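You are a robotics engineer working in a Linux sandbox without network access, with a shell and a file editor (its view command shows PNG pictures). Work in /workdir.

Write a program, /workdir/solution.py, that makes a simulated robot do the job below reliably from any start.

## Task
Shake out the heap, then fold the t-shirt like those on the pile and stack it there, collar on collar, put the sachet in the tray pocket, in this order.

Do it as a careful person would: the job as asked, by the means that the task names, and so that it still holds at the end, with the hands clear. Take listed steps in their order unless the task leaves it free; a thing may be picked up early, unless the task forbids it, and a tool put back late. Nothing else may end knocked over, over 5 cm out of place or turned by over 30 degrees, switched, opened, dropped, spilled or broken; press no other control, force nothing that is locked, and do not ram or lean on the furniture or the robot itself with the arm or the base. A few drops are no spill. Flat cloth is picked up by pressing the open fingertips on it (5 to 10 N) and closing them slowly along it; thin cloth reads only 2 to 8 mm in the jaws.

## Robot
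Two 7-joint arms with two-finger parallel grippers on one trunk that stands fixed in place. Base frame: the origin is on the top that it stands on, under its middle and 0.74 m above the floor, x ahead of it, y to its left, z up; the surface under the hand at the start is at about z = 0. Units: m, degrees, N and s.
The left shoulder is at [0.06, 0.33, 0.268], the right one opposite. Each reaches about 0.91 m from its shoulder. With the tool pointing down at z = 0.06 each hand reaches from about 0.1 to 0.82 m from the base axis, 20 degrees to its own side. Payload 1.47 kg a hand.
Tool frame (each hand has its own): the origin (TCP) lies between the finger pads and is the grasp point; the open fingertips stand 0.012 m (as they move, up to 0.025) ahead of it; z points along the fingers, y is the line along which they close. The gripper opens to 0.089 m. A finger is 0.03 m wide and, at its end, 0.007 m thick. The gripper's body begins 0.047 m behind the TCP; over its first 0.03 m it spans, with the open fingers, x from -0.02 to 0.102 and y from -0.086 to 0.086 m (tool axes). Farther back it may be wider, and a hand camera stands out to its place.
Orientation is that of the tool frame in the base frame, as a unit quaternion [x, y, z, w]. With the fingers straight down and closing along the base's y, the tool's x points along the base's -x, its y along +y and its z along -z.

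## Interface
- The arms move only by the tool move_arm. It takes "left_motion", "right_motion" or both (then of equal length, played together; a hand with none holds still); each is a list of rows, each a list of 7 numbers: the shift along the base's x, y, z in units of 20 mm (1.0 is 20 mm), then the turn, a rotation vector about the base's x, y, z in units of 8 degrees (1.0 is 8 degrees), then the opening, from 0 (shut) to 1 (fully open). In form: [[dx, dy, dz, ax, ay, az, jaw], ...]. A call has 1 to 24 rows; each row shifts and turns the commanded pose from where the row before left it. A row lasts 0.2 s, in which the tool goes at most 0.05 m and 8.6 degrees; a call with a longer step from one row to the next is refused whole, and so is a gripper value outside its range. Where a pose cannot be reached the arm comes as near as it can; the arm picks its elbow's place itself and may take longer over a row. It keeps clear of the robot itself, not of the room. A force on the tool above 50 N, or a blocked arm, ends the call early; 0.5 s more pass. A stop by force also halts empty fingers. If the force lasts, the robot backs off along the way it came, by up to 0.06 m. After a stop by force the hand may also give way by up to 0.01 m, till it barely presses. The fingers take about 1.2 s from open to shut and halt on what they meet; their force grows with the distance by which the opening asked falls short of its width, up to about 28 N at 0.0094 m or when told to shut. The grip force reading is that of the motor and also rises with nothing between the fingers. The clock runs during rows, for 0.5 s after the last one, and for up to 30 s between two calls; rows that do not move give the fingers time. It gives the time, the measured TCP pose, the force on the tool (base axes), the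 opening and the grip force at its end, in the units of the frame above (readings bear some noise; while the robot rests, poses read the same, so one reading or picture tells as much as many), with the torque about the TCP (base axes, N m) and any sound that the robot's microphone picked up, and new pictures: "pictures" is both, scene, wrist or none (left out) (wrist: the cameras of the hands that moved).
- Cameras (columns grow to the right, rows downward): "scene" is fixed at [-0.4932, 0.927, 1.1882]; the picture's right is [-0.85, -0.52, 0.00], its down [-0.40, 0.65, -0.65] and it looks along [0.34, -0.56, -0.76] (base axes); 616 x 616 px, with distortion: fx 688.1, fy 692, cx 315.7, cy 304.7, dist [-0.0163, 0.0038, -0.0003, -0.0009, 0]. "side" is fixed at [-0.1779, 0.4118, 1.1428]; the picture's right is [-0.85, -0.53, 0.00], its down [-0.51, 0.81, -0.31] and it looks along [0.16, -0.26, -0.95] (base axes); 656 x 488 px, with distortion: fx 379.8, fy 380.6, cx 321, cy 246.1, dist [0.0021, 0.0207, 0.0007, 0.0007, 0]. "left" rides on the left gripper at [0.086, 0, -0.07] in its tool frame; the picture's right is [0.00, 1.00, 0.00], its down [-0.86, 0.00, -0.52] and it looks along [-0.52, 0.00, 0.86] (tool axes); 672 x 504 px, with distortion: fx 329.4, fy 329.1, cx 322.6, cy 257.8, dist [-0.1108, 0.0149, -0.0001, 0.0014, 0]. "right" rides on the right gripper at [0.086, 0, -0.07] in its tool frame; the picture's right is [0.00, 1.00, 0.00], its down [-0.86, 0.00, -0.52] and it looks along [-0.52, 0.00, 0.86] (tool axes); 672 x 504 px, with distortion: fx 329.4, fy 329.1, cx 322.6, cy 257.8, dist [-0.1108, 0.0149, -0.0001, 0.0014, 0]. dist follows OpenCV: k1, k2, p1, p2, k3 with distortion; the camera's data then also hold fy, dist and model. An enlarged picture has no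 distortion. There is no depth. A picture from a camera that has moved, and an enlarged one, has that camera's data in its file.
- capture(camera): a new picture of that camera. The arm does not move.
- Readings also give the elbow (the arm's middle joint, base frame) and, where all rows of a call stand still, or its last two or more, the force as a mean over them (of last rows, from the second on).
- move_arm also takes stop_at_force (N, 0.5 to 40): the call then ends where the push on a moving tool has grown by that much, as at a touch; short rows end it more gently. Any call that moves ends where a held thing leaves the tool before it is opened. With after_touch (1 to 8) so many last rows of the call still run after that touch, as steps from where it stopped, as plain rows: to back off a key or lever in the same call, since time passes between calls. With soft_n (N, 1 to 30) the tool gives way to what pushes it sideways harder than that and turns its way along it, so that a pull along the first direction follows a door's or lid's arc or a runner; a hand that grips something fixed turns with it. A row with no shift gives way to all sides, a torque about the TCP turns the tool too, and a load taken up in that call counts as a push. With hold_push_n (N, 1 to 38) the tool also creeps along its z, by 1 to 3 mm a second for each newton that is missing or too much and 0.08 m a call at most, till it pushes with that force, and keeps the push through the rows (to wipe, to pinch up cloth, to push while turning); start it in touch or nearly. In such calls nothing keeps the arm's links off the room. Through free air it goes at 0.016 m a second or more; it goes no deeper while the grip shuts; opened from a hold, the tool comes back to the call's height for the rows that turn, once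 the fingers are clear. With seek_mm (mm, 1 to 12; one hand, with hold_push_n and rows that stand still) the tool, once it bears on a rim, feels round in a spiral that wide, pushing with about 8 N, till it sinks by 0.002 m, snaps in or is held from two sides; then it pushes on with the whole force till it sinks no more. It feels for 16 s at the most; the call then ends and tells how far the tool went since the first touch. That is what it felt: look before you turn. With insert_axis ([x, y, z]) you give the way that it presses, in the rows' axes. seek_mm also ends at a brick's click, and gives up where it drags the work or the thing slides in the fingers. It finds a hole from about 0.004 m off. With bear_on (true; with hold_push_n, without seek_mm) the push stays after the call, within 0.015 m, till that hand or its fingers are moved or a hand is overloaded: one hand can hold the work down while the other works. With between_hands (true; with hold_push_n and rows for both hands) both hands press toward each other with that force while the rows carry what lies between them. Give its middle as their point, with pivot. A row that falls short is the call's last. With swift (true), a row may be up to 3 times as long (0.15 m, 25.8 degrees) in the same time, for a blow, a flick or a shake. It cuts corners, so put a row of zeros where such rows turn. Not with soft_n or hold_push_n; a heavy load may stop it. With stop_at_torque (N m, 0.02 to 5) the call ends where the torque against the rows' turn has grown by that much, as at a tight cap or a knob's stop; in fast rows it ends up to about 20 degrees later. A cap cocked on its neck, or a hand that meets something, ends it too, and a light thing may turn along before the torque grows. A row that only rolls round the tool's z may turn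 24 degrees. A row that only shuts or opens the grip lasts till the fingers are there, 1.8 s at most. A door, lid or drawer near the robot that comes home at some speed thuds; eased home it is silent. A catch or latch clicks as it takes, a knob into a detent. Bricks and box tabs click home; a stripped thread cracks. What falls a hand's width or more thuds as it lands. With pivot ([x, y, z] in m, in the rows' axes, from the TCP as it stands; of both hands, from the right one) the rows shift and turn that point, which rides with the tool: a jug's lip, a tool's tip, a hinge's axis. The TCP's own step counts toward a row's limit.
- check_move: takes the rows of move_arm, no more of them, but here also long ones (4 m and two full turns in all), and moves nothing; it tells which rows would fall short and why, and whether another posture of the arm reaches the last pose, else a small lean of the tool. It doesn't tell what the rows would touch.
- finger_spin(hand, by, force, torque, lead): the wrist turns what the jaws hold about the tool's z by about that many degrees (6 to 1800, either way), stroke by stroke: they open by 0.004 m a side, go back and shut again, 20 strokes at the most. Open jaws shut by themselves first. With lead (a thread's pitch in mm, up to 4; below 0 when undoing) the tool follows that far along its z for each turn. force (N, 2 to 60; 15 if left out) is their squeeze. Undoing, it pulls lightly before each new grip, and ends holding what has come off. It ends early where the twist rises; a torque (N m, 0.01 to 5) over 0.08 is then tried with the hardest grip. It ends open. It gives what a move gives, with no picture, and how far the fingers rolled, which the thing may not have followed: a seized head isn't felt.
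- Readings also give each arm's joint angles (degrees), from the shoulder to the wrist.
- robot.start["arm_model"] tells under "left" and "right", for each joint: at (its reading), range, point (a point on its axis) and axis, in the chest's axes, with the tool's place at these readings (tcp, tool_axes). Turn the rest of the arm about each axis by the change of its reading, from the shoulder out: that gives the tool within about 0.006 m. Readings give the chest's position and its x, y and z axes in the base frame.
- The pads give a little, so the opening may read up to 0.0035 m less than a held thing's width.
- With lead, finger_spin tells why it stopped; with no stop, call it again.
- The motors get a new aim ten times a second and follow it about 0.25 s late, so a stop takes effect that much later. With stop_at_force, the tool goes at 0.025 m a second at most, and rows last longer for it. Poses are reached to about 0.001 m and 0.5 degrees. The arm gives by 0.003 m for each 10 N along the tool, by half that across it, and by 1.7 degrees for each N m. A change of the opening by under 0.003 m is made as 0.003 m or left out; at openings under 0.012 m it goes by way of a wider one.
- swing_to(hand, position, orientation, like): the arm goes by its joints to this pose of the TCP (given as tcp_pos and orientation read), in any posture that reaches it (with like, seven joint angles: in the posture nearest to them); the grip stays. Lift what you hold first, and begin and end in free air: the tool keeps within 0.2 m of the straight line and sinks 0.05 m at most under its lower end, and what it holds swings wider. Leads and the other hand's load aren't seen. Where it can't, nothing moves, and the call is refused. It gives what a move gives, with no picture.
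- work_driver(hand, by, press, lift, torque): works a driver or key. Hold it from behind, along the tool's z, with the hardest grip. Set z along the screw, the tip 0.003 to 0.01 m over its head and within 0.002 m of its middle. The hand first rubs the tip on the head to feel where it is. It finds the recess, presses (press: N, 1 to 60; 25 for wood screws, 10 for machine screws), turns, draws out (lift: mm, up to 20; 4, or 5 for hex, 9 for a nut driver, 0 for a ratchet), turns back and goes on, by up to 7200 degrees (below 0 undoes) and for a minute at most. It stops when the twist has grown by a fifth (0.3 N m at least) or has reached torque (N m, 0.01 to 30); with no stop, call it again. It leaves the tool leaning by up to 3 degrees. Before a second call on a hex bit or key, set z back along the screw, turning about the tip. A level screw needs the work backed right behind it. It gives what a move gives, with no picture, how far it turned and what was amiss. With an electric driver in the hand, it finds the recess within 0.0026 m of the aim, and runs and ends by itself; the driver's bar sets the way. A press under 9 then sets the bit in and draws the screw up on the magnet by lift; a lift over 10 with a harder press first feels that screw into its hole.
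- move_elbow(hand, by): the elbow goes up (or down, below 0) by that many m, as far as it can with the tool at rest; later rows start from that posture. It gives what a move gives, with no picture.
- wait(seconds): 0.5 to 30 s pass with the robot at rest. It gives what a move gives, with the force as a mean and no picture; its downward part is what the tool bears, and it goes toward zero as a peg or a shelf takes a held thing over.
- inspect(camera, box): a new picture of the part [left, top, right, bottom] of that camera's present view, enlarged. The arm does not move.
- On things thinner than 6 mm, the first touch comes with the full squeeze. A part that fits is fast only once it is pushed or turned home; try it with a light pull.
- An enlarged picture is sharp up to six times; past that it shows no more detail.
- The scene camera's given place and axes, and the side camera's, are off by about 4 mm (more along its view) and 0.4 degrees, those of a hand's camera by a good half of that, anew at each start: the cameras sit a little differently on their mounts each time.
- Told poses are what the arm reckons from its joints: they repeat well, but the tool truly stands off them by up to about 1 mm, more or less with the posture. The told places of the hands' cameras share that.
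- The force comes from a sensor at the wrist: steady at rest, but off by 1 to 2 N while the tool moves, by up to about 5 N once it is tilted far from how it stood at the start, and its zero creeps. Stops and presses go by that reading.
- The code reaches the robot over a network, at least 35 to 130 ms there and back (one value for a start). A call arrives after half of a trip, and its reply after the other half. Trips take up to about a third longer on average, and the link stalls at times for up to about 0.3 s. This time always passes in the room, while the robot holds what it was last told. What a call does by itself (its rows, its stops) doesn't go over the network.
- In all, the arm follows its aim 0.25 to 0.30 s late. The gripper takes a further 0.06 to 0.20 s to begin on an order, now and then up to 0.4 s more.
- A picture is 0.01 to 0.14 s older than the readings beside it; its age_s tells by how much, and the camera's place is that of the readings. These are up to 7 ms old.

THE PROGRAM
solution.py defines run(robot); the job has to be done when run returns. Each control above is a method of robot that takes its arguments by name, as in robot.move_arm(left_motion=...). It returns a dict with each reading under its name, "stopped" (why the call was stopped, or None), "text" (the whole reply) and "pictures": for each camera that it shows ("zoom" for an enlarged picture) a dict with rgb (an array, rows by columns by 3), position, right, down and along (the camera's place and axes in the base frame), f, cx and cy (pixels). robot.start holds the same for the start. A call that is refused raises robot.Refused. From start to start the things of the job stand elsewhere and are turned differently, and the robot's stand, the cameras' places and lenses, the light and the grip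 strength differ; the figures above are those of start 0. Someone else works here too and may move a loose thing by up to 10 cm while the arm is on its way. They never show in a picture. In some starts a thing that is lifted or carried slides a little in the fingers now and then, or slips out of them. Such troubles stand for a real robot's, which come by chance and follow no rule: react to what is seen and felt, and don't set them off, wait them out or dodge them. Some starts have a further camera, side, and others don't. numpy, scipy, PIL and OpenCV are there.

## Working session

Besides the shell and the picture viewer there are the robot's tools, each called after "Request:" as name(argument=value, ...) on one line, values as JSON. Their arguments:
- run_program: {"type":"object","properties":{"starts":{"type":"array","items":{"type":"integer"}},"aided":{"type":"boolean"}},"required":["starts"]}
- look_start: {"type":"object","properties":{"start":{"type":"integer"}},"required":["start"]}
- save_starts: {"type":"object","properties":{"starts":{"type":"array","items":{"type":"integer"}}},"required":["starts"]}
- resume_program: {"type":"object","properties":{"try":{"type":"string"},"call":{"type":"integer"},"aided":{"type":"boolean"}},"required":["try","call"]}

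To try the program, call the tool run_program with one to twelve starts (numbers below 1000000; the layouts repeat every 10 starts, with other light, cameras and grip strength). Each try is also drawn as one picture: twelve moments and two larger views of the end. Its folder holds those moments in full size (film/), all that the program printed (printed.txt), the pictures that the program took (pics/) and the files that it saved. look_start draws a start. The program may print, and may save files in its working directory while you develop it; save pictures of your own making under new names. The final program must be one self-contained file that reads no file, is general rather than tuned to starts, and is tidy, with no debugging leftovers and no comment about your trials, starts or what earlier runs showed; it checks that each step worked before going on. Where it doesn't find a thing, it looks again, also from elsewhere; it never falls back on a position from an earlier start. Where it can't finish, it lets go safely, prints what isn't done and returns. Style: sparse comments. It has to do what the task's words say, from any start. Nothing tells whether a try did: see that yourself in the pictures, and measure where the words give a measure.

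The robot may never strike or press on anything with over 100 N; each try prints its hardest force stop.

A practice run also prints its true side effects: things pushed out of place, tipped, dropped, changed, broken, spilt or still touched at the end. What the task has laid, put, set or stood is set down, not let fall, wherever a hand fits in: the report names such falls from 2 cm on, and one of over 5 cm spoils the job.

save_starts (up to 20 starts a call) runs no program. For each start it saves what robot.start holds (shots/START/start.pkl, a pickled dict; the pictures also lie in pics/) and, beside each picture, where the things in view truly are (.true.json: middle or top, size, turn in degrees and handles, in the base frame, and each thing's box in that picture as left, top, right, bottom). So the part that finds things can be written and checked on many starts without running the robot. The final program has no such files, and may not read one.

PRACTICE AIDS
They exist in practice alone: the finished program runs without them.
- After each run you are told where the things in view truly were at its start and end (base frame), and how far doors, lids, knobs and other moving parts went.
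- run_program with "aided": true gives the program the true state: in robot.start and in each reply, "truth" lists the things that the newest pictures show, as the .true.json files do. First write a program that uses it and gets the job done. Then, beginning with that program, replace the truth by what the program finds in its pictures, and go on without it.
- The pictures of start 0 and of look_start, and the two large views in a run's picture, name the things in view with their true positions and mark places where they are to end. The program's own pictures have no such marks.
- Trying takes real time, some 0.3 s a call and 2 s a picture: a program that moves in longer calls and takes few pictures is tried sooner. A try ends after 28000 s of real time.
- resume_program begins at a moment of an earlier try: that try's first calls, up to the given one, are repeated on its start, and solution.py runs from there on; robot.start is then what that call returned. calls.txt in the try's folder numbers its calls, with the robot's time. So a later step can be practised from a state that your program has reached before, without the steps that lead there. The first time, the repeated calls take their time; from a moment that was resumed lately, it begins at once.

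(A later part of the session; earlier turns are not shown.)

```bash
cd /workdir; cat dev/parts/a_vision.py
```

```text
"""Shake out a t-shirt, fold it like those on the pile, stack it there, and put the sachet in the tray pocket."""
from itertools import permutations
from types import SimpleNamespace

import cv2
import numpy as np
from scipy import ndimage
from scipy.spatial.transform import Rotation as Rot

SIDE = {'left': 1, 'right': -1}
OTHER = {'left': 'right', 'right': 'left'}
OUTSIDE = {'left': 270, 'right': 90}
OPEN = 0.089
BODY, SLEEVE = 0.87, 1.36  # half the width of a spread t-shirt, in widths of a folded one


class Failed(Exception):
    """A step did not work."""


def unit(degrees):
    return np.array([np.cos(np.radians(degrees)), np.sin(np.radians(degrees))])


def heading(vector):
    return float(np.degrees(np.arctan2(vector[1], vector[0])))


def wrap(degrees, about=0.0, period=360.0):
    return about + (degrees - about + period / 2) % period - period / 2


class Frame:
    """Axes on the table: a runs along the heading, b to its left."""

    def __init__(self, origin, turn=0.0):
        self.origin, self.turn = np.array(origin, float), turn
        self.axes = np.array([unit(turn), unit(turn + 90)])

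    def __call__(self, a, b=0.0):
        return self.origin + np.stack(np.broadcast_arrays(a, b), -1) @ self.axes

    def local(self, xy):
        return (np.asarray(xy) - self.origin) @ self.axes.T


# ---------------------------------------------------------------- pictures

def project(pic, points):
    d = points - np.array(pic['position'])
    depth = np.maximum(d @ pic['along'], 1e-3)
    x, y = d @ pic['right'] / depth, d @ pic['down'] / depth
    k1, k2, p1, p2, k3 = pic.get('dist', [0] * 5)
    r2 = np.minimum(x * x + y * y, 3)
    gain = 1 + k1 * r2 + k2 * r2 ** 2 + k3 * r2 ** 3
    u = x * gain + 2 * p1 * x * y + p2 * (r2 + 2 * x * x)
    v = y * gain + 2 * p2 * x * y + p1 * (r2 + 2 * y * y)
    return pic['f'] * u + pic['cx'], pic.get('fy', pic['f']) * v + pic['cy']


def unhidden(pic, u, v):
    """Which pixels of a hand's camera lie in the picture and clear of the fingers."""
    rows, columns = pic['rgb'].shape[:2]
    x, y = abs(u - pic['cx']) / pic['f'], (v - pic['cy']) / pic['f']
    inside = (u > 1) & (u < columns - 2) & (v > 1) & (v < rows - 2)
    if pic.get('holding'):
        return inside & (y < -0.03)
    return inside & (y < 0.62) & ~((y > 0.14) & (x > 0.31) & (x < 0.4 + 1.05 * y))


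def blue(r, g, b):
    return (g + b - 2 * r) / (g + b + 2 * r + 20)


def motif(r, g, b):
    return np.maximum(0.8 * g - np.maximum(r, b), np.minimum(0.24 * r - b, g - 0.5 * r)) / (g + 20)


def cloth(r, g, b):
    dark = np.minimum(blue(r, g, b) + 0.07, 0.6 - r / np.percentile(r, 70))
    plain = np.minimum(np.maximum(blue(r, g, b) - 0.08, dark), 0.02 - purple(r, g, b))
    return np.maximum(plain, motif(r, g, b))


def purple(r, g, b):
    return np.minimum((r + b - 2 * g) / (r + b + 2 * g + 20) - 0.045, np.minimum(b - 0.78 * g, r - g) / (g + 20))


def pale(r, g, b):
    return (b - r) / (b + r + 20)


def bright(r, g, b):
    return np.log(r + g + b + 20)


class Plan:
    """Pictures laid onto a level plane at height z, on a grid in the given frame."""

    def __init__(self, pics, frame, a, b, z, step=0.001):
        self.frame, self.step = frame, step
        self.a, self.b = np.arange(*a, step), np.arange(*b, step)
        self.xy = frame(self.a[:, None], self.b[None, :])
        points = np.dstack([self.xy, np.full(self.xy.shape[:2], z)])
        self.views = []
        for pic in pics:
            u, v = project(pic, points)
            image = cv2.GaussianBlur(np.asarray(pic['rgb'], np.float32), (0, 0), 0.7)
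            rgb = cv2.remap(image, u.astype(np.float32), v.astype(np.float32), cv2.INTER_LINEAR)
            self.views.append((np.moveaxis(rgb, -1, 0), unhidden(pic, u, v)))
        self.seen = np.any([seen for _, seen in self.views], axis=0)

    def layers(self, colour):
        return [np.where(seen, colour(*rgb), np.nan) for rgb, seen in self.views]

    def score(self, colour):
        """The least over the views, so that what stands above the plane is not smeared."""
        return np.fmin.reduce(self.layers(colour))

    def area(self, mask):
        return mask.sum() * self.step ** 2

    def blob(self, mask, core, least):
        """The patch of the mask that holds most of the core, without holes."""
        labels, count = ndimage.label(ndimage.binary_opening(mask, iterations=2))
        sizes = ndimage.sum(core, labels, range(1, count + 1)) * self.step ** 2
        if count == 0 or sizes.max() < least:
            return None
        patch = ndimage.binary_closing(labels == 1 + sizes.argmax(), iterations=3)
        return ndimage.binary_fill_holes(patch)

    def garment(self, where=True):
        mask = (self.score(cloth) > 0) & where
        mask = ndimage.binary_closing(mask, iterations=3)
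        return self.blob(mask, self.score(blue) > 0.15, 0.006)

    def at(self, mask, xy):
        index = (self.frame.local(xy) - [self.a[0], self.b[0]]) / self.step
        return ndimage.map_coordinates(mask.astype(np.float32), np.moveaxis(index, -1, 0), order=1)

    def opened(self, mask, radius):
        core = ndimage.distance_transform_edt(mask) * self.step > radius
        return ndimage.distance_transform_edt(~core) * self.step <= radius if core.any() else core


def limits(points, axis, step=0.004):
    """Per slice along the axis: its place, and the least and greatest of the other coordinate."""
    slices = np.floor(points[:, axis] / step).astype(int)
    index = np.unique(slices)
    other = points[:, 1 - axis]
    low, high = (np.array(f(other, slices - index[0] + 1, index - index[0] + 1)) for f in (ndimage.minimum, ndimage.maximum))
    return (index + 0.5) * step, low, high


def square_up(points, turn, first, last):
    """The frame on the middle line of a shape whose sides run along the turn, judged between two shares of its length."""
    frame = Frame(points.mean(0), turn)
    for _ in range(3):
        a, low, high = limits(frame.local(points), 0)
        use = slice(int(first * len(a)), int(last * len(a)))
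        slope, offset = np.polyfit(a[use], (low + high)[use] / 2, 1)
        frame = Frame(frame(0, offset), frame.turn + np.degrees(np.arctan(slope)))
    return frame


def collar(local, sign):
    """The middle between the two points of a collar that lies at that end (1 or -1) of the axis."""
    halves = [local[(0.015 < side * local[:, 1]) & (side * local[:, 1] < 0.075)] for side in (1, -1)]
    return np.mean([half[sign * half[:, 0] > (sign * half[:, 0]).max() - 0.003].mean(0) for half in halves], axis=0)


def box_turn(points, near):
    turn = cv2.minAreaRect((points * 1000).astype(np.float32))[2]
    return wrap(turn, near, 90)


def level(pics, frame, half, heights):
    """The height at which two views of a patch agree best."""
    def match(z):
        plan = Plan(pics, frame, (-half[0], half[0]), (-half[1], half[1]), z, 0.002)
        first, second = (np.array([bright(*rgb), blue(*rgb) * 3]) for rgb, _ in plan.views)
        first, second = (x - ndimage.gaussian_filter(x, (0, 4, 4)) for x in (first, second))
        both = plan.views[0][1] & plan.views[1][1]
        return (first * second)[:, both].sum() / np.sqrt((first[:, both] ** 2).sum() * (second[:, both] ** 2).sum() + 1e-9)
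    return float(max(heights, key=match))


def find_wall(pics):
    plan = Plan(pics, Frame((0, 0)), (0.55, 0.8), (-0.2, 0.3), 0, 0.002)
    profile = np.median(np.nan_to_num(plan.score(bright)), axis=1)
    dip = np.minimum(profile[:-16], profile[16:]) - profile[8:-8]
    return plan.a[8 + dip.argmax()] if dip.max() > 0.12 else np.inf


def find_folded(pics, near, z, turn):
    """Middle, axis and size of the folded garment near a place; the axis is the one nearest to the turn."""
    plan = Plan(pics, Frame(near), (-0.26, 0.26), (-0.26, 0.26), z)
    mask = plan.garment()
    if mask is None:
        return None
    points = plan.xy[mask]
    frame = square_up(points, box_turn(points, turn), 0.15, 0.75)
    local = frame.local(points)
    a, low, high = limits(local, 0)
    b, back, front = limits(local, 1)
    sides = slice(int(0.15 * len(a)), int(0.75 * len(a)))
    width = np.median((high - low)[sides])
    rear, tips = np.median(back[abs(b) < 0.35 * width]), front.max()
    printed = frame.local(plan.xy[mask & (plan.score(motif) > 0)])
    return SimpleNamespace(
        frame=Frame(frame((rear + tips) / 2), frame.turn), width=width, length=tips - rear, z=z,
        fill=plan.area(mask) / (width * (tips - rear)),
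        out=max(high.max() - width / 2, -low.min() - width / 2, rear - back.min()),
        motif=printed.mean(0) - [(rear + tips) / 2, 0] if len(printed) > 300 else None, plan=plan, mask=mask)


def find_tabs(plan, mask):
    """The ends of a crumpled garment, each as a place to grip and its outward direction; blunt ones have no size."""
    body = plan.opened(mask, min(0.055, 0.85 * plan.step * ndimage.distance_transform_edt(mask).max()))
    reach = ndimage.distance_transform_edt(~body) * plan.step
    labels, count = ndimage.label(mask & (reach > 0.004))

    def tab(part, size):
        middle = plan.xy[part].mean(0)
        out = heading(middle - plan.xy[mask & (np.linalg.norm(plan.xy - middle, axis=2) < 0.08)].mean(0))
        frame = Frame(middle, out)
        return SimpleNamespace(at=frame(np.percentile(frame.local(plan.xy[part])[:, 0], 90) - 0.013), out=out, size=size)

    parts = [labels == k for k in range(1, count + 1)]
    tips = [part & (reach > reach[part].max() - 0.03) for part in parts if plan.area(part) > 0.00025]
    tabs = [tab(tip, plan.area(tip)) for tip in tips]
    for direction in (90, -90, 180):
        along = plan.xy @ unit(direction)
        blunt = tab(mask & (along > along[mask].max() - 0.008), 0)
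        if all(np.linalg.norm(blunt.at - other.at) > 0.07 for other in tabs):
            tabs.append(blunt)
    return tabs


def hem_weights(turn, size, step, half):
    """What cloth counts for, cell by cell round the middle of a hem: well along its rim, badly outside a t-shirt's shape."""
    cells = np.arange(-half, half + 1) * step
    a, b = np.moveaxis(Frame((0, 0), turn).local(np.dstack(np.meshgrid(cells, cells, indexing='ij'))), -1, 0) / size
    depth = np.minimum(-a, BODY - abs(b))
    within = (a < 0.03) & (abs(b) - 0.03 < np.interp(-a, [1.33, 1.34, 1.83, 2.47], [BODY, 1.08, SLEEVE, 0.28], right=-1))
    rim = (depth > 0) & (depth < 0.22) & (a > -1)
    weights = within + 0.9 * rim * (size / step) ** 2 / rim.sum()
    weights[(depth < -0.02) & (depth > -0.17) & (a > -1)] = -1.5
    return (weights * (step / size) ** 2 / 0.9).astype(np.float32)


def find_hem(plan, mask, size):
    """The hem of a shirt that folds to this width: its frame (a points out of the cloth), corners and side up."""
    step, half = 5 * plan.step, 92
    coarse = np.pad(ndimage.uniform_filter(mask.astype(np.float32), 5)[2::5, 2::5], half)
    points, printed = plan.xy[mask], plan.xy[mask & (plan.score(motif) > 0)]
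    face_up, area, fits = len(printed) * plan.step ** 2 > 0.0003, plan.area(mask) / size ** 2, []
    for turn in range(-180, 180, 4):
        # The far edge is the one that was held, and a shirt held by its hem comes down in full.
        if area > (3.6 if abs(turn) < 35 else 2.2):
            scores = cv2.matchTemplate(coarse, hem_weights(turn, size, step, half), cv2.TM_CCORR)
            frame = Frame(plan.xy[2::5, 2::5][np.unravel_index(scores.argmax(), scores.shape)], turn)
            if not face_up or abs(frame.local(printed.mean(0))[1]) < 0.4 * size:
                fits.append((scores.max() - area / 0.9, frame))
    score, frame = max(fits, key=lambda fit: fit[0], default=(0, None))
    if score < 0.68:
        return None
    local = frame.local(points)
    local = local[local[:, 0] > -0.4 * size]
    corners = {sign: local[(local @ [1, sign]).argmax()] for sign in (1, -1)}
    return SimpleNamespace(frame=frame, corners=corners, face_up=face_up, score=score)


def find_sachet(pic, z):
    """Middle, long axis and size of the sachet's top, taken to be at height z."""
    centre = np.array(pic['position']) + np.array(pic['along']) * (z - pic['position'][2]) / pic['along'][2]
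    reach = 0.9 * (pic['position'][2] - z)
    plan = Plan([pic], Frame(centre[:2]), (-reach, reach), (-reach, reach), z)
    score = plan.score(purple)
    mask = plan.blob(score > 0, score > 0.035, 0.0006)
    if mask is None:
        return None
    points = plan.xy[mask]
    frame = Frame(points.mean(0), box_turn(points, 0))
    low, high = np.percentile(frame.local(points), [1, 99], axis=0)
    size = high - low
    whole = plan.seen[ndimage.binary_dilation(mask, iterations=4)].all()
    return SimpleNamespace(at=frame(*(low + high) / 2), turn=frame.turn + 90 * (size[1] > size[0]), z=z,
                           length=size.max(), width=size.min(), whole=whole, plan=plan, mask=mask)


def find_pocket(pic, pile, z):
    """The walled pocket behind the pile, with its frame on the outside of the rear wall; b runs along it."""
    frame = pile.frame
    for _ in range(2):
        plan = Plan([pic], frame, (-pile.length / 2 - 0.16, -pile.length / 2 + 0.03), (-0.2, 0.2), z)
        score = plan.score(pale)
        wood, tray = np.nanpercentile(score[score < 0], [15, 90])
        score = np.where(plan.score(cloth) > 0, np.nan, score)
        mask = plan.blob(score > (wood + tray) / 2, score > tray - 0.02, 0.001)
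        if mask is None:
            return None
        local = frame.local(plan.xy[mask])
        b, back, front = limits(local, 1)
        middle = slice(len(b) // 6, -len(b) // 6)
        slope, rear = np.polyfit(b[middle], back[middle], 1)
        a, low, high = limits(local, 0)
        walls = (a > rear + 0.01) & (a < rear + 0.06)
        if not walls.any():
            return None
        side, length = np.median((low + high)[walls]) / 2, np.median((high - low)[walls])
        frame = Frame(frame(0, side), frame.turn - np.degrees(np.arctan(slope)))
    return SimpleNamespace(frame=Frame(frame(rear), frame.turn), length=length, plan=plan, mask=mask,
                           depth=np.median((front - back)[middle]))


def outline(plan, mask, frame):
    """The edges of a laid garment in a frame: side(a, sign) and end(b, sign), with its extent."""
    local = frame.local(plan.xy[mask])
    a, right, left = limits(local, 0)
    b, back, front = limits(local, 1)
    return SimpleNamespace(
        frame=frame, points=local, plan=plan, mask=mask, hem=np.median(front[abs(b) < 0.07]), neck=back[abs(b) < 0.08].min(),
        side=lambda at, sign: sign * np.interp(at, a, left if sign > 0 else right),
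        end=lambda at, sign: np.interp(at, b, front if sign > 0 else back))


def sleeve_end(shirt, sign):
    """Where along the shirt the end of a sleeve lies, and how far out it reaches."""
    upper = shirt.points[shirt.points[:, 0] < shirt.hem - 0.2] * [1, sign]
    tip = np.percentile(upper[:, 1], 99.9)
    return upper[upper[:, 1] > tip - 0.025, 0].mean(), tip
```

```bash
cd /workdir; cat dev/parts/c_job.py
```

```text
# ---------------------------------------------------------------- the job

MIDDLE = 0.03
ROWS = ['a']
PATHS = dict(a=lambda e: [(0.245, 0.41), (0.34, 0.335), (e - 0.14, 0.25), (e - 0.085, 0.16), (e - 0.05, 0.07)],
             b=lambda e: [(0.24, 0.39), (0.325, 0.305), (e - 0.165, 0.22), (e - 0.105, 0.14), (e - 0.055, 0.065)],
             c=lambda e: [(0.22, 0.405), (0.29, 0.34), (0.355, 0.275), (e - 0.15, 0.205), (e - 0.1, 0.135), (e - 0.055, 0.065)])
CLEARING = np.array([0.42, MIDDLE])
INSET = 0.045


def nearer_hand(at):
    return 'left' if at[1] > 0 else 'right'


class Job:
    def __init__(self, robot):
        self.arms = Arms(robot)
        self.pile = None
        self.shaken = False
        self.lays = 0

    def overview(self):
        self.arms.place({hand: self.arms.viewpoint([0.34, MIDDLE + 0.13 * side, 0], 0.52) for hand, side in SIDE.items()})
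        return [self.arms.picture(hand) for hand in SIDE]

    def see_shirt(self, z=0.004, pics=None):
        plan = Plan(pics or self.overview(), Frame((0, 0)), (0.07, 0.76), (-0.5, 0.56), z)
        mask = plan.garment((abs(self.pile.frame.local(plan.xy)) > 0.16).any(-1))
        if mask is None:
            raise Failed('the t-shirt is not in sight')
        return plan, mask

    def see_pile(self, near):
        for _ in range(3):
            pics = [self.arms.look('left', [*near, 0.04], 0.38, 180, 8)]
            pile = find_folded(pics, near, 0.04, 0)
            if pile is None:
                return None
            near, off = pile.frame.origin, np.linalg.norm(pile.frame.origin - near)
            if off < 0.04:
                break
        pics.append(self.arms.look('left', [*near, 0.04], 0.36, 180, 35))
        z = level(pics, pile.frame, (0.09, 0.07), np.arange(0.01, 0.13, 0.002))
        pile = find_folded(pics[:1], near, z - 0.006, 0) or pile
        show('pile', pile.plan, pile.mask, [pile.frame(0)], [(pile.frame(-0.1), pile.frame(0.1))], vars(pile))  #dbg
        pile.z = z + 0.006
        return pile if pile.fill > 0.85 else None

    def survey(self):
        self.arms.wall = min(find_wall(self.overview()), 0.72)
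        log('wall', self.arms.wall)  #dbg
        for near in ((0.17, 0.55), (0.35, 0.65), (0.2, 0.75), (0.42, 0.42)):
            self.pile = self.see_pile(np.array(near))
            if self.pile:
                return
        raise Failed('no pile of folded shirts is in sight')

    def floor(self, at, margin=0.0):
        """The height of what lies at a place, or within the margin of it."""
        a, b = self.pile.frame.local(at[:2])
        if abs(a) < self.pile.length / 2 + margin and abs(b) < self.pile.width / 2 + margin:
            return self.pile.z
        return 0.008 if -0.21 - margin < a < 0.14 + margin and abs(b) < 0.125 + margin else 0.0

    def carry(self, hand, to, yaw=None, pitch=0.0):
        """Takes a held thing round the arm's base to above a place, low over what lies between."""
        arms = self.arms
        here = arms.position(hand)
        first, last = arms.polar(hand, here), arms.polar(hand, to, yaw)
        if yaw is None:
            last[2] = first[2]
        path = []
        for share in np.linspace(0, 1, 2 + int(np.linalg.norm(to - here[:2]) / 0.04)):
            bearing, distance, twist = first + share * (last - first)
            at = arms.chains[hand].points[0, :2] + distance * unit(bearing)
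            path.append(([*at, max(self.floor(at, 0.09) + 0.052, here[2] * (1 - share))], tool(bearing + twist, pitch)))
        arms.go({hand: path}, speed=0.2)

    def set_down(self, hand, floor):
        """Lowers what the hand holds until it rests on something; gives the hand's height over the floor."""
        arms = self.arms
        x, y, z = arms.position(hand)
        arms.go({hand: [([x, y, min(z, floor + 0.052)],)]}, speed=0.1)
        arms.go({hand: [([x, y, floor + 0.015],)]}, speed=0.012, stop_at_force=2.5)
        return arms.position(hand)[2] - floor

    def let_go(self):
        """Sets down what is held, in the clear middle of the table, and lifts the hands."""
        arms = self.arms
        held = [hand for hand in SIDE if arms.holds(hand)]
        try:
            if len(held) == 2:
                arms.go({hand: [([*arms.position(hand)[:2], 0.045],)] for hand in held})
            elif held:
                self.open_up([OTHER[held[0]]])
                arms.park(OTHER[held[0]])
                self.carry(held[0], CLEARING)
                self.set_down(held[0], 0)
        except Failed as failure:
            print('Letting go where the hands are:', failure)
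        self.open_up(SIDE)

    def open_up(self, hands):
        arms = self.arms
        arms.go({hand: [(None, None, max(arms.jaw[hand], arms.width(hand) + 0.02))] for hand in hands})
        arms.rise(hands, max(self.floor(arms.position(hand), 0.15) for hand in hands) if self.pile else 0)

    # ------------------------------------------------------------ shaking out

    def lift_and_shake(self, yaws):
        """Hangs the gripped shirt between the hands, shakes it, and gives the hands' distance when it is taut."""
        arms = self.arms
        left, right = arms.position('left')[:2], arms.position('right')[:2]
        span, turn = np.linalg.norm(left - right), wrap(heading(left - right), 90)
        paths = {hand: [] for hand in SIDE}
        for hand, side in SIDE.items():
            bearing, _, twist = arms.polar(hand, arms.position(hand))
            for share, height in ((0.1, 0.1), (0.4, 0.22), (0.7, 0.3), (0.9, 0.37), (1, 0.5)):
                middle = (1 - share) * (left + right) / 2 + share * np.array([0.26, MIDDLE])
                at = middle + side * span / 2 * unit(turn + share * (90 - turn))
                paths[hand].append(([*at, height], tool((1 - share) * (bearing + twist) + share * yaws[hand])))
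        arms.go(paths)
        arms.check_hold(SIDE)

        def stretch():
            self.sweep(yaws, 0.62, [(0.26, 0.5)], speed=0.05, stop_at_force=3)
            return arms.position('left')[1] - arms.position('right')[1]

        self.sweep(yaws, stretch() - 0.04, [(0.26, 0.5)])
        arms.play({hand: [[0, 0, dz, 0, 0, 0, 0] for dz in (-0.09, 0.09) * 2] for hand in SIDE}, swift=True)
        self.shaken = True
        return stretch() - 0.012

    def sweep(self, yaws, span, path, **options):
        """Moves both hands side by side through places (x, z)."""
        self.arms.go({hand: [([x, MIDDLE + side * span / 2, z], tool(yaws[hand])) for x, z in path]
                      for hand, side in SIDE.items()}, **options)
        self.arms.check_hold(SIDE)

    def spread_by_ends(self, plan, mask, hem, skip):
        """Spreads the shirt from two of its ends; tells whether it shows two that the hands can take."""
        arms = self.arms
        if plan.area(mask) < 0.05:
            x, y = plan.xy[mask].mean(0)
            plan, mask = self.see_shirt(0.012, [arms.look(nearer_hand((x, y)), [min(x, 0.36), max(y - 0.03, -0.28), 0], 0.5)])
            tabs = sorted(find_tabs(plan, mask), key=lambda tab: -tab.size)[:3]
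            pairs = sorted(permutations(tabs, 2), key=lambda pair: pair[1].at[1] - pair[0].at[1])
        else:
            # What trailed last hung lowest and is a true corner; its neighbours lie a hem's length from it.
            tabs = find_tabs(plan, mask)
            corner = min(tabs, key=lambda tab: (np.linalg.norm(tab.at - hem.frame(*hem.corners[1])) if hem else tab.at[0])
                         + 0.05 * (not tab.size))
            pairs = [pair for pair in permutations(tabs, 2) if any(tab is corner for tab in pair)
                     and not (hem and all(hem.frame.local(tab.at)[0] > -0.06 for tab in pair))]
            pairs.sort(key=lambda pair: abs(np.linalg.norm(pair[0].at - pair[1].at) - 1.7 * self.pile.width)
                       + 0.01 * max(arms.polar(hand, tab.at)[1] for hand, tab in zip(SIDE, pair)))
        choices = []
        for left, right in sorted(pairs, key=lambda pair: not all(tab.size for tab in pair)):
            yaw = wrap(right.out + 90, 180, 180)
            grips = {'right': (right.at, right.out + 180, max(yaw, 190) if right.at[1] < -0.3 else yaw),
                     'left': (left.at, left.out + 180, wrap(left.out + 90, 200, 180))}
            if np.linalg.norm(left.at - right.at) > 0.15 and left.at[1] > right.at[1] - 0.1 and arms.can_pinch(grips):
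                choices.append(grips)
        if len(choices) <= skip:
            return False
        show('ends', plan, mask, [t.at for t in tabs], [(at - 0.0225 * unit(o), at + 0.0225 * unit(o)) for at, o, _ in choices[skip].values()], choices[skip])  #dbg
        arms.pinch(choices[skip], keep=0)
        yaws, end = {'left': 180, 'right': 180}, arms.wall - 0.145
        span = self.lift_and_shake(yaws)
        log('span', span)  #dbg
        self.sweep(yaws, span, [(end - 0.435, 0.47), (end - 0.395, 0.41), (end - 0.285, 0.29), (end - 0.035, 0.055), (end, 0.036)])
        self.open_up(SIDE)
        return True

    def spread_by_hem(self, hem):
        """Lifts the shirt by its hem and lays it on its chest, so fast that the sleeves have no time to droop under it.

        Tells whether the hands can take the hem that way round.
        """
        arms, turn = self.arms, wrap(hem.frame.turn + 180 * hem.face_up)
        grips, yaws = {}, {}
        for hand, side in SIDE.items():
            sign = -side if hem.face_up else side
            at = hem.frame(*hem.corners[sign] - [0.012, sign * 0.018])
            twist = OUTSIDE[hand] + turn - arms.polar(hand, at)[0]
            yaws[hand] = OUTSIDE[hand if 12 < twist < 348 else OTHER[hand]]
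            grips[hand] = at, hem.frame.turn + 180, yaws[hand] + turn
        log('hem grips', grips, arms.can_pinch(grips))  #dbg
        if abs(turn) > 105 or not arms.can_pinch(grips):
            return False
        arms.pinch(grips, keep=0)
        span, end = self.lift_and_shake(yaws), arms.wall - 0.137
        log('span', span)  #dbg
        self.sweep(yaws, span, [(0.15, 0.47)])
        path = PATHS[ROWS[0]](end)
        self.sweep(yaws, span, path, speed=0.745, swift=True)
        self.sweep(yaws, span, [(end, 0.036)])
        arms.release({hand: [0.042, 0, -0.004] for hand in SIDE}, 0.012)
        return True

    def drag_out(self, plan, mask):
        """Draws the shirt out by one end, toward the middle of the table."""
        arms = self.arms
        ends = [(tab, hand) for tab in find_tabs(plan, mask) for hand in SIDE if 0.24 < arms.polar(hand, tab.at)[1] < 0.68]
        if not ends:
            raise Failed('the t-shirt is out of reach')
        tab, hand = min(ends, key=lambda end: arms.polar(end[1], end[0].at)[1] - 50 * end[0].size)
        log('drag out', hand, tab.at)  #dbg
        arms.park(OTHER[hand])
        arms.pinch({hand: (tab.at, tab.out + 180, wrap(tab.out + 90, arms.polar(hand, tab.at)[0] + 180, 180))}, keep=0)
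        self.carry(hand, CLEARING)
        arms.go({hand: [([0.34, MIDDLE, 0.25],), ([0.25, MIDDLE, 0.47],), ([0.27, MIDDLE, 0.3],), ([0.54, MIDDLE, 0.045],)]})
        self.open_up([hand])

    def lies_spread(self, plan, mask, turn):
        """The shirt's outline, if it lies at full length with straight sides and the hem away from the robot."""
        body = outline(plan, mask, square_up(plan.xy[mask], turn, 0.58, 0.95))
        waist, neck = body.frame(body.hem - 0.05), body.frame(*collar(body.points, -1))
        log('collar', collar(body.points, -1))  #dbg
        shirt = outline(plan, mask, Frame((waist + neck) / 2, heading(waist - neck)))
        sides = np.array([shirt.side(shirt.hem - np.arange(0.03, 0.21, 0.01), sign) for sign in (1, -1)]) / self.pile.width
        slope = max(shirt.end(sign * 0.12, -1) - shirt.neck for sign in (1, -1))
        shirt.sleeves = {sign: sleeve_end(shirt, sign)[1] / self.pile.width for sign in (1, -1)}
        shirt.narrowest = sides.mean(0).min()
        log('flat', dict(turn=shirt.frame.turn, mid=shirt.frame(shirt.hem), length=shirt.hem - shirt.neck, lo=sides.min(1), hi=sides.max(1), slope=slope, sleeves=shirt.sleeves, narrowest=shirt.narrowest, area=plan.area(mask)))  #dbg
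        good = shirt.hem - shirt.neck > 1.81 * self.pile.length and abs(sides - BODY).max() < 0.14 and slope < 0.075
        return shirt if good and abs(wrap(shirt.frame.turn)) < 20 else None

    def ready(self, shirt, sleeves):
        """Whether the shirt is smooth, has its sleeves out that far and lies where the hands can fold it."""
        x, y = shirt.frame(shirt.hem)
        return (shirt.narrowest > 0.96 * BODY and min(shirt.sleeves.values()) > sleeves * SLEEVE
                and 0.06 < self.arms.wall - x < 0.13 and abs(y - MIDDLE) < 0.045 and abs(wrap(shirt.frame.turn)) < 9)

    def smooth(self, shirt):
        """Slides the sleeves apart until the shirt is taut, which draws out creases and what is tucked under."""
        frame, places, paths = shirt.frame, {}, {}
        for hand, side in SIDE.items():
            a, tip = sleeve_end(shirt, side)
            places[hand] = frame(a, side * (tip - 0.032)), OUTSIDE[hand] + frame.turn
            paths[hand] = [(frame(shirt.hem - 0.312, side * (1.05 * SLEEVE * self.pile.width - 0.032)), places[hand][1])]
        log('smooth', places, paths)  #dbg
        self.arms.press(places, 0.02, 0.006)
        self.arms.slide(paths, stop_at_force=7)

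    def shake_out(self):
        failures = smoothings = by_hem = 0
        while self.lays < 24:
            try:
                plan, mask = self.see_shirt()
                hem = find_hem(plan, mask, self.pile.width)
                show('spread', plan, mask, [hem.frame(*c) for c in hem.corners.values()] if hem else [], [], [plan.area(mask), hem and vars(hem)])  #dbg
                shirt = self.shaken and hem and not hem.face_up and abs(hem.frame.turn) < 25 and self.lies_spread(plan, mask, hem.frame.turn)
                if shirt and self.ready(shirt, max(0.93 - 0.04 * smoothings, 0.75)):
                    return shirt
                self.lays += 1
                if shirt and (smoothings + 1) % 3:
                    smoothings += 1
                    self.smooth(shirt)
                elif hem and failures < 2 and by_hem < 4 and self.spread_by_hem(hem):
                    smoothings, by_hem = smoothings + bool(shirt), by_hem + 1
                else:
                    by_hem = 0
                    if not self.spread_by_ends(plan, mask, hem, failures % 4 // 2):
                        self.drag_out(plan, mask)
                failures = 0
            except Failed as failure:
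                print('Shaking out again:', failure)
                log('FAILED', failure)  #dbg
                failures += 1
                if failures > 7:
                    break
                self.let_go()
        raise Failed('the t-shirt could not be spread flat')

    # ------------------------------------------------------------ folding

    def fold_side(self, shirt, sign):
        """Turns one side and its sleeve over the back."""
        arms, frame, half = self.arms, shirt.frame, self.pile.width / 2 + 0.004
        far, near = ('left', 'right') if sign > 0 else ('right', 'left')
        cuff, tip = sleeve_end(shirt, sign)
        inner = {far: (shirt.hem - 0.025, shirt.side(shirt.hem - 0.025, sign) - 0.032),
                 near: (cuff, tip - 0.036)}
        inward = frame.turn - sign * 90
        log('side', sign, inner)  #dbg
        arms.pinch({hand: (frame(a, sign * (v + 0.0225)), inward, frame.turn) for hand, (a, v) in inner.items()}, swivel={far: 30})
        paths = {}
        for hand, (a, v) in inner.items():
            start, end = sign * frame.local(arms.position(hand)[:2])[1], 2 * half + 0.01 - v
            paths[hand] = [([*frame(a, sign * (start + end + (start - end) * np.cos(t)) / 2),
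                             0.028 + 0.75 * (v - half) * np.sin(t) + 0.017 * t / np.pi], tool(frame.turn))
                           for t in np.linspace(0, np.pi, 7)[1:]]
        arms.go(paths, speed=0.15)
        arms.check_hold(paths)
        log('wads', [arms.width(hand) for hand in paths])  #dbg
        arms.release({hand: [*0.045 * unit(inward), -0.005] for hand in paths}, 0.016)
        shirt = outline(*self.see_shirt(0.008), frame)
        edge = shirt.side(np.linspace(shirt.hem - 0.02, shirt.neck + 0.07, 8), sign)
        show('side', shirt.plan, shirt.mask, [], [(frame(-0.25, sign * half), frame(0.25, sign * half))], edge - half)  #dbg
        if abs(edge - half).max() > 0.025:
            raise Failed('a side fold is not straight')
        return shirt

    def fold_across(self, strip):
        """Turns the collar half over the hem half."""
        arms = self.arms
        strip = outline(strip.plan, strip.mask, square_up(strip.plan.xy[strip.mask], strip.frame.turn, 0.15, 0.95))
        frame, inner = strip.frame, strip.neck + 0.057
        offset = self.pile.width / 2 - 0.024
        log('across', frame.turn, frame(strip.hem), frame(strip.neck))  #dbg
        arms.pinch({hand: (frame(inner - 0.0275, side * offset), frame.turn, OUTSIDE[hand] + frame.turn)
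                    for hand, side in SIDE.items()}, 0.055)
        end = inner + 2 * self.pile.length - 0.11
        paths = {}
        for hand, side in SIDE.items():
            start = frame.local(arms.position(hand)[:2])[0]
            paths[hand] = [([*frame((start + end + (start - end) * np.cos(t)) / 2, side * offset),
                             0.028 + 0.12 * np.sin(t) + 0.035 * t / np.pi], tool(OUTSIDE[hand] + frame.turn, 0, side * 10 * t / np.pi))
                           for t in np.linspace(0, np.pi, 9)[1:]]
        arms.go(paths, speed=0.15)
        arms.check_hold(SIDE)
        log('wads', [arms.width(hand) for hand in paths])  #dbg
        arms.release({hand: [*0.05 * unit(frame.turn), -0.005] for hand in SIDE}, 0.017, 0.03)
        return self.see_packet(self.overview(), frame(strip.hem - 0.1), frame.turn)

    def see_packet(self, pics, near, turn):
        """The folded shirt on the table, if it is like those on the pile."""
        packet, pile = find_folded(pics, near, 0.015, turn), self.pile
        if packet: show('packet', packet.plan, packet.mask, [packet.frame(0)], [(packet.frame(-0.1), packet.frame(0.1))], vars(packet))  #dbg
        if not (packet and abs(packet.width - pile.width) < 0.018 and abs(packet.length - pile.length) < 0.018
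                and packet.fill > 0.88 and packet.out < 0.012):
            raise Failed('the folded t-shirt is not neat')
        return packet

    # ------------------------------------------------------------ stacking

    def bring_to_pile(self, packet):
        """Slides the folded shirt over the table until it lies in line before the pile."""
        arms, pile = self.arms, self.pile
        arms.park('right')
        for _ in range(3):
            a, b = pile.frame.local(packet.frame.origin)
            if abs(a - 0.3) < 0.03 and abs(b) < 0.015 and abs(packet.frame.turn - pile.frame.turn) < 5:
                return packet
            press = -np.sign(b) * (packet.width / 2 - 0.025)
            stops = [pile.frame(0.3, press - 0.26)] * bool(b < -0.3) + [pile.frame(0.3, press)]
            arms.press({'left': (packet.frame(0, press), packet.frame.turn + 270)}, OPEN, 0.014)
            arms.slide({'left': [(at, pile.frame.turn + 270) for at in stops]}, hold_push_n=6)
            packet = self.see_packet([arms.look('left', [*pile.frame(0.3), 0.015], 0.36, 180, 8)], pile.frame(0.36), pile.frame.turn)
        raise Failed('the folded t-shirt does not slide to the pile')

    def stack(self, packet):
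        """Draws the folded shirt by its fold up onto the pile."""
        arms, pile = self.arms, self.pile
        arms.pinch({'left': (packet.frame(-packet.length / 2 + 0.0105), packet.frame.turn, packet.frame.turn + 270)}, keep=0.3, floor=0.002)
        front = pile.length / 2
        steps = [(front + 0.04, 0.065), (front - 0.01, 0.075), (-front + 0.055, 0.075), (-front + 0.03, 0.055), (-front + 0.025, 0.042)]
        arms.go({'left': [([*pile.frame(a), pile.z + z], tool(pile.frame.turn + 270)) for a, z in steps]}, speed=0.12)
        arms.check_hold(['left'])
        self.open_up(['left'])
        top = self.see_pile(pile.frame.origin)
        log('stacked', top and (pile.frame.local(top.frame.origin), top.frame.turn - pile.frame.turn, top.z))  #dbg
        cv2.imwrite('d99_oblique.jpg', np.asarray(arms.look('left', [*pile.frame.origin, 0.06], 0.28, 180, 50)['rgb'])[40:400, 150:510, ::-1])  #dbg
        self.pile = top or pile

    def put_shirt(self):
        for _ in range(4):
            shirt = self.shake_out()
            try:
                for sign in (-1, 1):
                    shirt = self.fold_side(shirt, sign)
                return self.stack(self.bring_to_pile(self.fold_across(shirt)))
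            except Failed as failure:
                print('Folding again:', failure)
                log('FAILED', failure)  #dbg
                self.let_go()
        raise Failed('the t-shirt could not be folded and stacked')

    # ------------------------------------------------------------ the sachet

    def see_pocket(self):
        """The pocket, and a picture from straight above it."""
        for _ in range(2):
            frame = self.pile.frame
            pic = self.arms.look('left', [*frame(-self.pile.length / 2 - 0.05, 0.02), 0], 0.36, frame.turn)
            pocket = find_pocket(pic, self.pile, 0.026)
            if pocket: show('pocket', pocket.plan, pocket.mask, [pocket.frame(0), pocket.frame(INSET)], [], vars(pocket))  #dbg
            if pocket and pocket.length > 0.1 and pocket.depth > 0.05:
                return pocket, pic
            self.survey()
        raise Failed('the tray pocket is not in sight')

    def see_sachet(self, near):
        for at in (near, CLEARING, (0.14, -0.12), (0.42, -0.22), (0.14, 0.14), (0.42, 0.35), (0.2, 0.6), (0.42, 0.7)):
            hand = nearer_hand(at)
            pic = self.arms.look(hand, [*at, 0], 0.42, 180, 25 if at[0] < 0.25 else 0)
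            sachet = self.spot_sachet(pic)
            if sachet:
                return sachet
        raise Failed('the sachet is not in sight')

    def spot_sachet(self, pic):
        for floor in (self.pile.z, 0.008, 0.0):
            sachet = find_sachet(pic, floor + 0.012)
            if sachet and (self.floor(sachet.at) == floor or floor == 0):
                show('sachet', sachet.plan, sachet.mask, [sachet.at], [(sachet.at, sachet.at + 0.035 * unit(sachet.turn))], vars(sachet))  #dbg
                return sachet
        return None

    @staticmethod
    def grip_pose(sachet, across, pitch, back=0.0):
        """The pose whose fingertips flank the sachet just over its floor, or stand back from there along the fingers."""
        orientation = tool(sachet.turn + across, pitch)
        height = (0.009 if across % 180 else 0.013) + 0.015 * abs(np.sin(np.radians(pitch)))
        return [*sachet.at, sachet.z - 0.001] - orientation.apply([0, 0, height + back]), orientation

    def reach_for(self, sachet):
        """Brings a hand over the sachet: if it can, the left one, closing along its length as the pocket needs."""
        arms, hand = self.arms, nearer_hand(sachet.at + [0, 0.05])
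        ways = [(h, across, pitch) for h in (hand, OTHER[hand]) for pitch in (0, 12, -12, -24) for across in (90, 270, 0, 180)]
        for hand, across, pitch in ways:
            poses = [self.grip_pose(sachet, across, pitch, back) for back in (0.1, 0)]
            if 15 < arms.polar(hand, sachet.at, sachet.turn + across)[2] < 345 and all(arms.reaches(hand, *pose) for pose in poses):
                try:
                    arms.park(OTHER[hand])
                    arms.place({hand: self.grip_pose(sachet, across, pitch, 0.14)})
                    if arms.can_go(hand, poses):
                        return hand, across, pitch
                except Failed:
                    continue
        raise Failed('the sachet is out of reach')

    def take(self, sachet):
        arms = self.arms
        hand, across, pitch = self.reach_for(sachet)
        log('take', hand, across, pitch)  #dbg
        for back in (0.1, 0.05, 0.05, 0.05):
            arms.go({hand: [self.grip_pose(sachet, across, pitch, back)]})
            seen = find_sachet(arms.picture(hand), sachet.z)
            log('hover', seen and vars(seen))  #dbg
            if not seen or np.linalg.norm(seen.at - sachet.at) > 0.04:
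                raise Failed('the sachet has moved')
            seen.turn = wrap(seen.turn, sachet.turn, 180)
            sachet, off = seen, np.linalg.norm(seen.at - sachet.at) + 0.0005 * abs(seen.turn - sachet.turn)
            if back < 0.1 and off < 0.005:
                break
        arms.go({hand: [self.grip_pose(sachet, across, pitch, 0.032)]}, speed=0.1)
        if arms.go({hand: [self.grip_pose(sachet, across, pitch)]}, speed=0.025, stop_at_force=4):
            raise Failed('a finger came down on something')
        arms.go({hand: [(None, None, 0)]})
        log('grip', arms.width(hand))  #dbg
        arms.check_hold([hand])
        return hand, across, pitch

    def lay_in(self, pocket):
        """Sets the sachet in the left hand down in the pocket, as near its middle as the arm reaches well."""
        arms = self.arms
        b = next((b for b in np.arange(0, pocket.length / 2 - 0.06, 0.01) if arms.polar('left', pocket.frame(INSET, b))[1] > 0.26), 0.05)
        self.carry('left', pocket.frame(INSET, b), pocket.frame.turn)
        arms.check_hold(['left'])
        seen = find_pocket(arms.picture('left'), self.pile, 0.026)
        if seen: show('pocket2', seen.plan, seen.mask, [seen.frame(0), pocket.frame(0)], [], vars(seen))  #dbg
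        if seen and seen.length > 0.8 * pocket.length and abs(seen.frame.local(pocket.frame(0, b))[0]) > 0.008:
            raise Failed('the tray has moved')
        height = self.set_down('left', 0.008)
        log('height', height)  #dbg
        if height > 0.034:
            raise Failed('the sachet does not sink into the pocket')

    def put_sachet(self):
        near = np.array([0.14, -0.12])
        for _ in range(10):
            try:
                pocket, pic = self.see_pocket()
                sachet = self.spot_sachet(pic) or self.see_sachet(near)
                corners = pocket.frame.local(Frame(sachet.at, sachet.turn)(
                    np.array([1, 1, -1, -1]) * sachet.length / 2, np.array([1, -1, 1, -1]) * sachet.width / 2))
                if (abs(corners - [INSET, 0]) < [INSET - 0.005, pocket.length / 2 - 0.005]).all():
                    log('in pocket', pocket.frame.local(sachet.at), wrap(sachet.turn - pocket.frame.turn, 90, 180))  #dbg
                    return
                near = sachet.at
                hand, across, pitch = self.take(sachet)
                if hand == 'left' and across % 180 and pitch == 0:
                    self.lay_in(pocket)
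                else:
                    self.carry(hand, CLEARING, pitch=pitch)
                    self.arms.check_hold([hand])
                    self.set_down(hand, 0)
                    near = CLEARING
                self.open_up([hand])
            except Failed as failure:
                print('Taking the sachet again:', failure)
                log('FAILED', failure)  #dbg
                self.let_go()
        raise Failed('the sachet could not be put in the pocket')


def run(robot):
    job = Job(robot)
    steps = [('finding the pile', job.survey), ('folding and stacking the t-shirt', job.put_shirt),
             ('putting the sachet in the pocket', job.put_sachet)]
    for k, (_, step) in enumerate(steps):
        try:
            step()
        except Failed as failure:
            print(f'Not done: {", ".join(name for name, _ in steps[k:])} ({failure}).')
            return
    print('Done.')
```

```bash
cd /workdir; cat dev/parts/dbg.py; cat dev/x3.py; cat dev/x5.py; cat dev/replay.py; cat dev/sq.py; cat dev/nosachet.py
```

```text
import time, pickle, warnings
warnings.simplefilter('ignore')
np.set_printoptions(precision=3, suppress=True, linewidth=200)
COUNT = [0, 0]
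BUDGET = [260]
def variant():
    import fcntl
    with open('/workdir/dev/queue.lock', 'w') as lock:
        L = open('/workdir/dev/queue.txt').read().split()
        with open('/workdir/dev/queue.txt', 'w') as f: f.write(' '.join(L[1:]))
    print('variant', L[0]); log('variant', L[0]); return L[0]
def fmt(x):
    if isinstance(x, dict): return '{' + ', '.join(f'{k}: {fmt(v)}' for k, v in x.items() if k not in ('plan', 'mask', 'points', 'side', 'end')) + '}'
    if isinstance(x, (list, tuple)): return '[' + ', '.join(map(fmt, x)) + ']'
    if isinstance(x, (float, np.floating)): return f'{x:.3f}'
    if isinstance(x, Frame): return f'F({x.origin} {x.turn:.1f})'
    return str(x)
def log(*a, name='log.txt'):
    for n in {name, 'trace.txt'}:
        with open(n, 'a') as f: print(f'@{COUNT[0]}', *map(fmt, a), file=f)
def trace(name, k, r, dt):
    COUNT[0] += 1
    msg = f"{name} t={r.get('t')} real={dt:.1f}" + (f" STOP={r['stopped'][:110]}" if r.get('stopped') else '') + (r['text'][:150] if name == 'check_move' else '')
    for h in ('left', 'right'):
        if 'left_tcp_pos' in r and (h + '_motion' in k or k.get('hand') == h):
            msg += f"\n     {h[0]} {r[h+'_tcp_pos']} w={r[h+'_gripper_width']} g={r[h+'_grip_force']} F={r[h+'_ft_force']} q={[round(q) for q in r[h+'_joint angles']]}"
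    if r.get('sound'): msg += f" SOUND {r['sound']}"
    log(msg, name='trace.txt')
    if name == 'capture':
        for t in r.get('truth', []):
            if 'own_corners' in t: log('   TRUTH', {k: v for k, v in t.items() if k not in ('name', 'box')}, name='trace.txt')
def show(name, plan, mask=None, pts=(), lines=(), note=''):
    COUNT[1] += 1
    rgb = np.nanmean([np.where(s, r, np.nan) for r, s in plan.views], 0)
    im = np.ascontiguousarray(np.nan_to_num(np.moveaxis(rgb, 0, -1))[:, :, ::-1].clip(0, 255).astype(np.uint8))
    if mask is not None: cv2.drawContours(im, cv2.findContours(mask.astype(np.uint8), cv2.RETR_EXTERNAL, cv2.CHAIN_APPROX_NONE)[0], -1, (0, 255, 255), 1)
    px = lambda p: tuple(int(round(x)) for x in ((plan.frame.local(p) - [plan.a[0], plan.b[0]]) / plan.step)[::-1])
    for p in pts: cv2.circle(im, px(p), 4, (0, 0, 255), -1)
    for p, q in lines: cv2.line(im, px(p), px(q), (0, 255, 0), 1)
    if mask is not None and mask.any():
        i, j = np.nonzero(mask); m = 45
        im = im[max(i.min() - m, 0):i.max() + m, max(j.min() - m, 0):j.max() + m]
    cv2.imwrite(f'd{COUNT[1]:02d}_{name}.jpg', im[::-1, ::-1])
    log(f'd{COUNT[1]:02d}', name, note)
def state(job, name='spread'):
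    plan, mask = job.see_shirt()
    hem = find_hem(plan, mask, job.pile.width)
    show(name, plan, mask, [], [], [hem and vars(hem)])
    job.lies_spread(plan, mask, hem.frame.turn if hem else 0)
    return outline(plan, mask, square_up(plan.xy[mask], hem.frame.turn if hem else 0, 0.58, 0.95))
def wipe(job, shirt, sign, force, tilt, guard, jaw=0.025):
    arms, frame = job.arms, shirt.frame
    a = shirt.hem - 0.315
    wiper = 'left' if sign > 0 else 'right'
    at = {wiper: frame(a, sign * 0.11), OTHER[wiper]: frame(a, -sign * 0.08)}
    turn = {wiper: tool(frame.turn + 180, 0, sign * tilt), OTHER[wiper]: tool(frame.turn + 180)}
    log('axis', turn[wiper].apply([0, 0, 1]))
    arms.place({hand: ([*at[hand] + [0, side * 0.02], 0.15], turn[hand]) for hand, side in SIDE.items()})
    arms.go({hand: [([*at[hand] + [0, side * 0.01], 0.08], None, jaw), ([*at[hand], 0.032 + 0.0002 * tilt * (hand == wiper)],)] for hand, side in SIDE.items()})
    arms.play({OTHER[wiper]: [[0] * 6 + [jaw]] * 6}, hold_push_n=12, bear_on=True)
    out = sign * unit(frame.turn + 90)
    try:
        arms.play({wiper: [[0] * 6 + [jaw]] * 10 + [[*0.014 * out, 0, 0, 0, 0, jaw]] * 5}, hold_push_n=force, **guard)
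        arms.play({wiper: [[*0.014 * out, 0, 0, 0, 0, jaw]] * 7}, hold_push_n=force, **guard)
    except Failed as e:
        print(e)
    arms.rise(SIDE)
def run(robot):
    v = variant()
    job = Job(robot); arms = job.arms
    arms.wall = 0.698
    job.pile = pile = SimpleNamespace(frame=Frame([0.151, 0.581], 4.8), width=0.179, length=0.226, z=0.042)
    shirt = state(job)
    for sign in (1, -1):
        wipe(job, shirt, sign, *eval(v))
    state(job, 'wiped')
def note(job, tag):
    r = job.arms.call('capture', camera='left')
    cv2.imwrite(f'c{COUNT[0]:02d}.jpg', np.asarray(r['pictures']['left']['rgb'])[:, :, ::-1])
    f = job.pile.frame
    for t in r.get('truth', []):
        if 'own_corners' in t:
            log(tag, 'shirt', np.c_[f.local(np.array(t['own_corners'])[:2, :2]), np.array(t['own_corners'])[:2, 2]].tolist(), 'neck', f.local(t['neck'][:2]), t['neck'][2], 'top', t['top_z'])
        elif 'folded' in t['name']:
            log(tag, {k: v for k, v in t.items() if k not in ('box', 'name')})
    log(tag, 'hand', f.local(job.arms.position('left')[:2]), job.arms.position('left')[2], job.arms.now['left_ft_force'])
def run(robot):
    v = variant()
    job = Job(robot); arms = job.arms
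    arms.wall = 0.698
    job.pile = pile = SimpleNamespace(frame=Frame([0.169, 0.566], -0.2), width=0.182, length=0.230, z=0.048)
    packet = SimpleNamespace(frame=Frame([0.467, 0.561], 1.1), width=0.194, length=0.233)
    arms.pinch({'left': (packet.frame(-packet.length / 2 + 0.0105), packet.frame.turn, packet.frame.turn + 270)}, keep=0.3, floor=0.002)
    front = pile.length / 2
    steps = STEPS[v](front)
    for part in steps:
        arms.go({'left': [([*pile.frame(a), pile.z + z], tool(pile.frame.turn + 270)) for a, z in part]}, speed=0.12)
    job.open_up(['left'])
    arms.look('left', [*pile.frame.origin, 0.06], 0.34, 180, 8)
    note(job, 'end')
    cv2.imwrite('d99_oblique.jpg', np.asarray(arms.look('left', [*pile.frame.origin, 0.06], 0.28, 180, 50)['rgb'])[40:400, 150:510, ::-1])
STEPS = dict(b=lambda f: [[(f + 0.05, 0.065), (f, 0.1), (f - 0.06, 0.115), (f - 0.11, 0.115), (-f + 0.075, 0.1), (-f + 0.045, 0.075), (-f + 0.03, 0.055), (-f + 0.025, 0.042)]],
 c=lambda f: [[(f + 0.05, 0.075), (f, 0.125), (f - 0.05, 0.155), (f - 0.1, 0.16), (-f + 0.09, 0.14), (-f + 0.055, 0.1), (-f + 0.03, 0.058), (-f + 0.025, 0.042)]])
# runs the job logic against recorded pictures with a stub robot, to catch coding errors
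import sys,pickle,os,glob,json,traceback
sys.path[:0]=['/workdir','/workdir/dev']; os.makedirs('/tmp/smoke',exist_ok=True); os.chdir('/tmp/smoke')
from solution import *
from geo import load
class R:
    class Refused(Exception): pass
    def __init__(s,files):
        s.start=pickle.load(open('/workdir/shots/4/start.pkl','rb')); s.now={k:v for k,v in s.start.items() if k.startswith(('left','right'))}; s.files=files; s.now.update(stopped=None,text='every row is in reach')
    def swing_to(s,hand,position,orientation,like):
        s.now=dict(s.now); s.now.update({hand+'_tcp_pos':position,hand+'_orientation':orientation,hand+'_joint angles':like}); return s.now
    def move_arm(s,**k):
        s.now=dict(s.now,stopped=None)
        s.now=dict(s.now)
        for h in SIDE:
            if h+'_motion' in k:
                m=np.array(k[h+'_motion']); assert len(m)<=24 and np.isfinite(m).all()
                lim=3 if k.get('swift') else 1
                assert np.linalg.norm(m[:,:3],axis=1).max()<=2.5*lim and np.linalg.norm(m[:,3:6],axis=1).max()<=1.075*lim,m
                if 'stop_at_force' in k and len(m)>3 and abs(m[0,1])>0.01: m=m[:1]; s.now['stopped']='as was asked'
                o=Rot.from_quat(s.now[h+'_orientation'])
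                for r in m: o=Rot.from_rotvec(r[3:6]*8,degrees=True)*o
                s.now.update({h+'_tcp_pos':list(np.array(s.now[h+'_tcp_pos'])+m[:,:3].sum(0)*.02),h+'_orientation':o.as_quat(),h+'_gripper_width':max(m[-1,6]*OPEN,0.004)})
        return s.now
    def check_move(s,**k): return s.now
    def capture(s,camera):
        while not s.files[0].endswith(camera+'.png'): s.files.pop(0)
        return {'pictures':{camera:load(s.files.pop(0))}}
P=lambda d:sorted(glob.glob(f'/workdir/runs/{d}/pics/*.png'))
f=[x for x in P(sys.argv[1]) if '/000_' not in x]
f+=f[-2:]*int(sys.argv[2])
import solution
if len(sys.argv)>3: solution.variant=lambda: sys.argv[3]
try: run(R(f))
except BaseException: traceback.print_exc()
if os.path.exists('log.txt'): print(open('log.txt').read()[-int(os.environ.get('TAIL',1500)):]); os.remove('log.txt')
import cv2,glob,sys,re,os
import numpy as np
sys.path.insert(0,'/workdir/dev')
from mont import mont
def pad(f):
    im=cv2.imread(f); g=np.median(im[:,:,0][im[:,:,0]>im[:,:,2]]) if (im[:,:,0]>im[:,:,2]).any() else 100
    im=cv2.convertScaleAbs(im,alpha=170/g); s=min(1,H/im.shape[0],W/im.shape[1]); im=cv2.resize(im,None,fx=s,fy=s); c=np.zeros((H,W,3),np.uint8); c[:im.shape[0],:im.shape[1]]=im[:H,:W]; return c
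pat,cols,w=sys.argv[1],int(sys.argv[2]),int(sys.argv[3])
H,W=map(int,os.environ.get('HW','540,580').split(','))
items=[]
for p in sys.argv[4:]:
  for d in sorted(glob.glob('/workdir/runs/'+p)):
    m=re.search(r'variant (\S+)',open(d+'/printed.txt').read()); v=m.group(1) if m else ''
    for f in sorted(glob.glob(d+'/d*.jpg')):
        if re.search(pat,f.split('/')[-1]): items.append((v,d,f))
items.sort()
cv2.imwrite('/workdir/view/a.jpg',mont([pad(f) for v,d,f in items],cols,w,[d.split('start')[1]+' '+f.split('/')[-1][1:3]+' '+v for v,d,f in items])); print(len(items))
def run(robot):
    job = Job(robot)
    BUDGET[0] = 210
    try:
        job.survey(); job.put_shirt(); print('stacked')
    except (Failed, SystemExit) as e:
        print('END', e)
```

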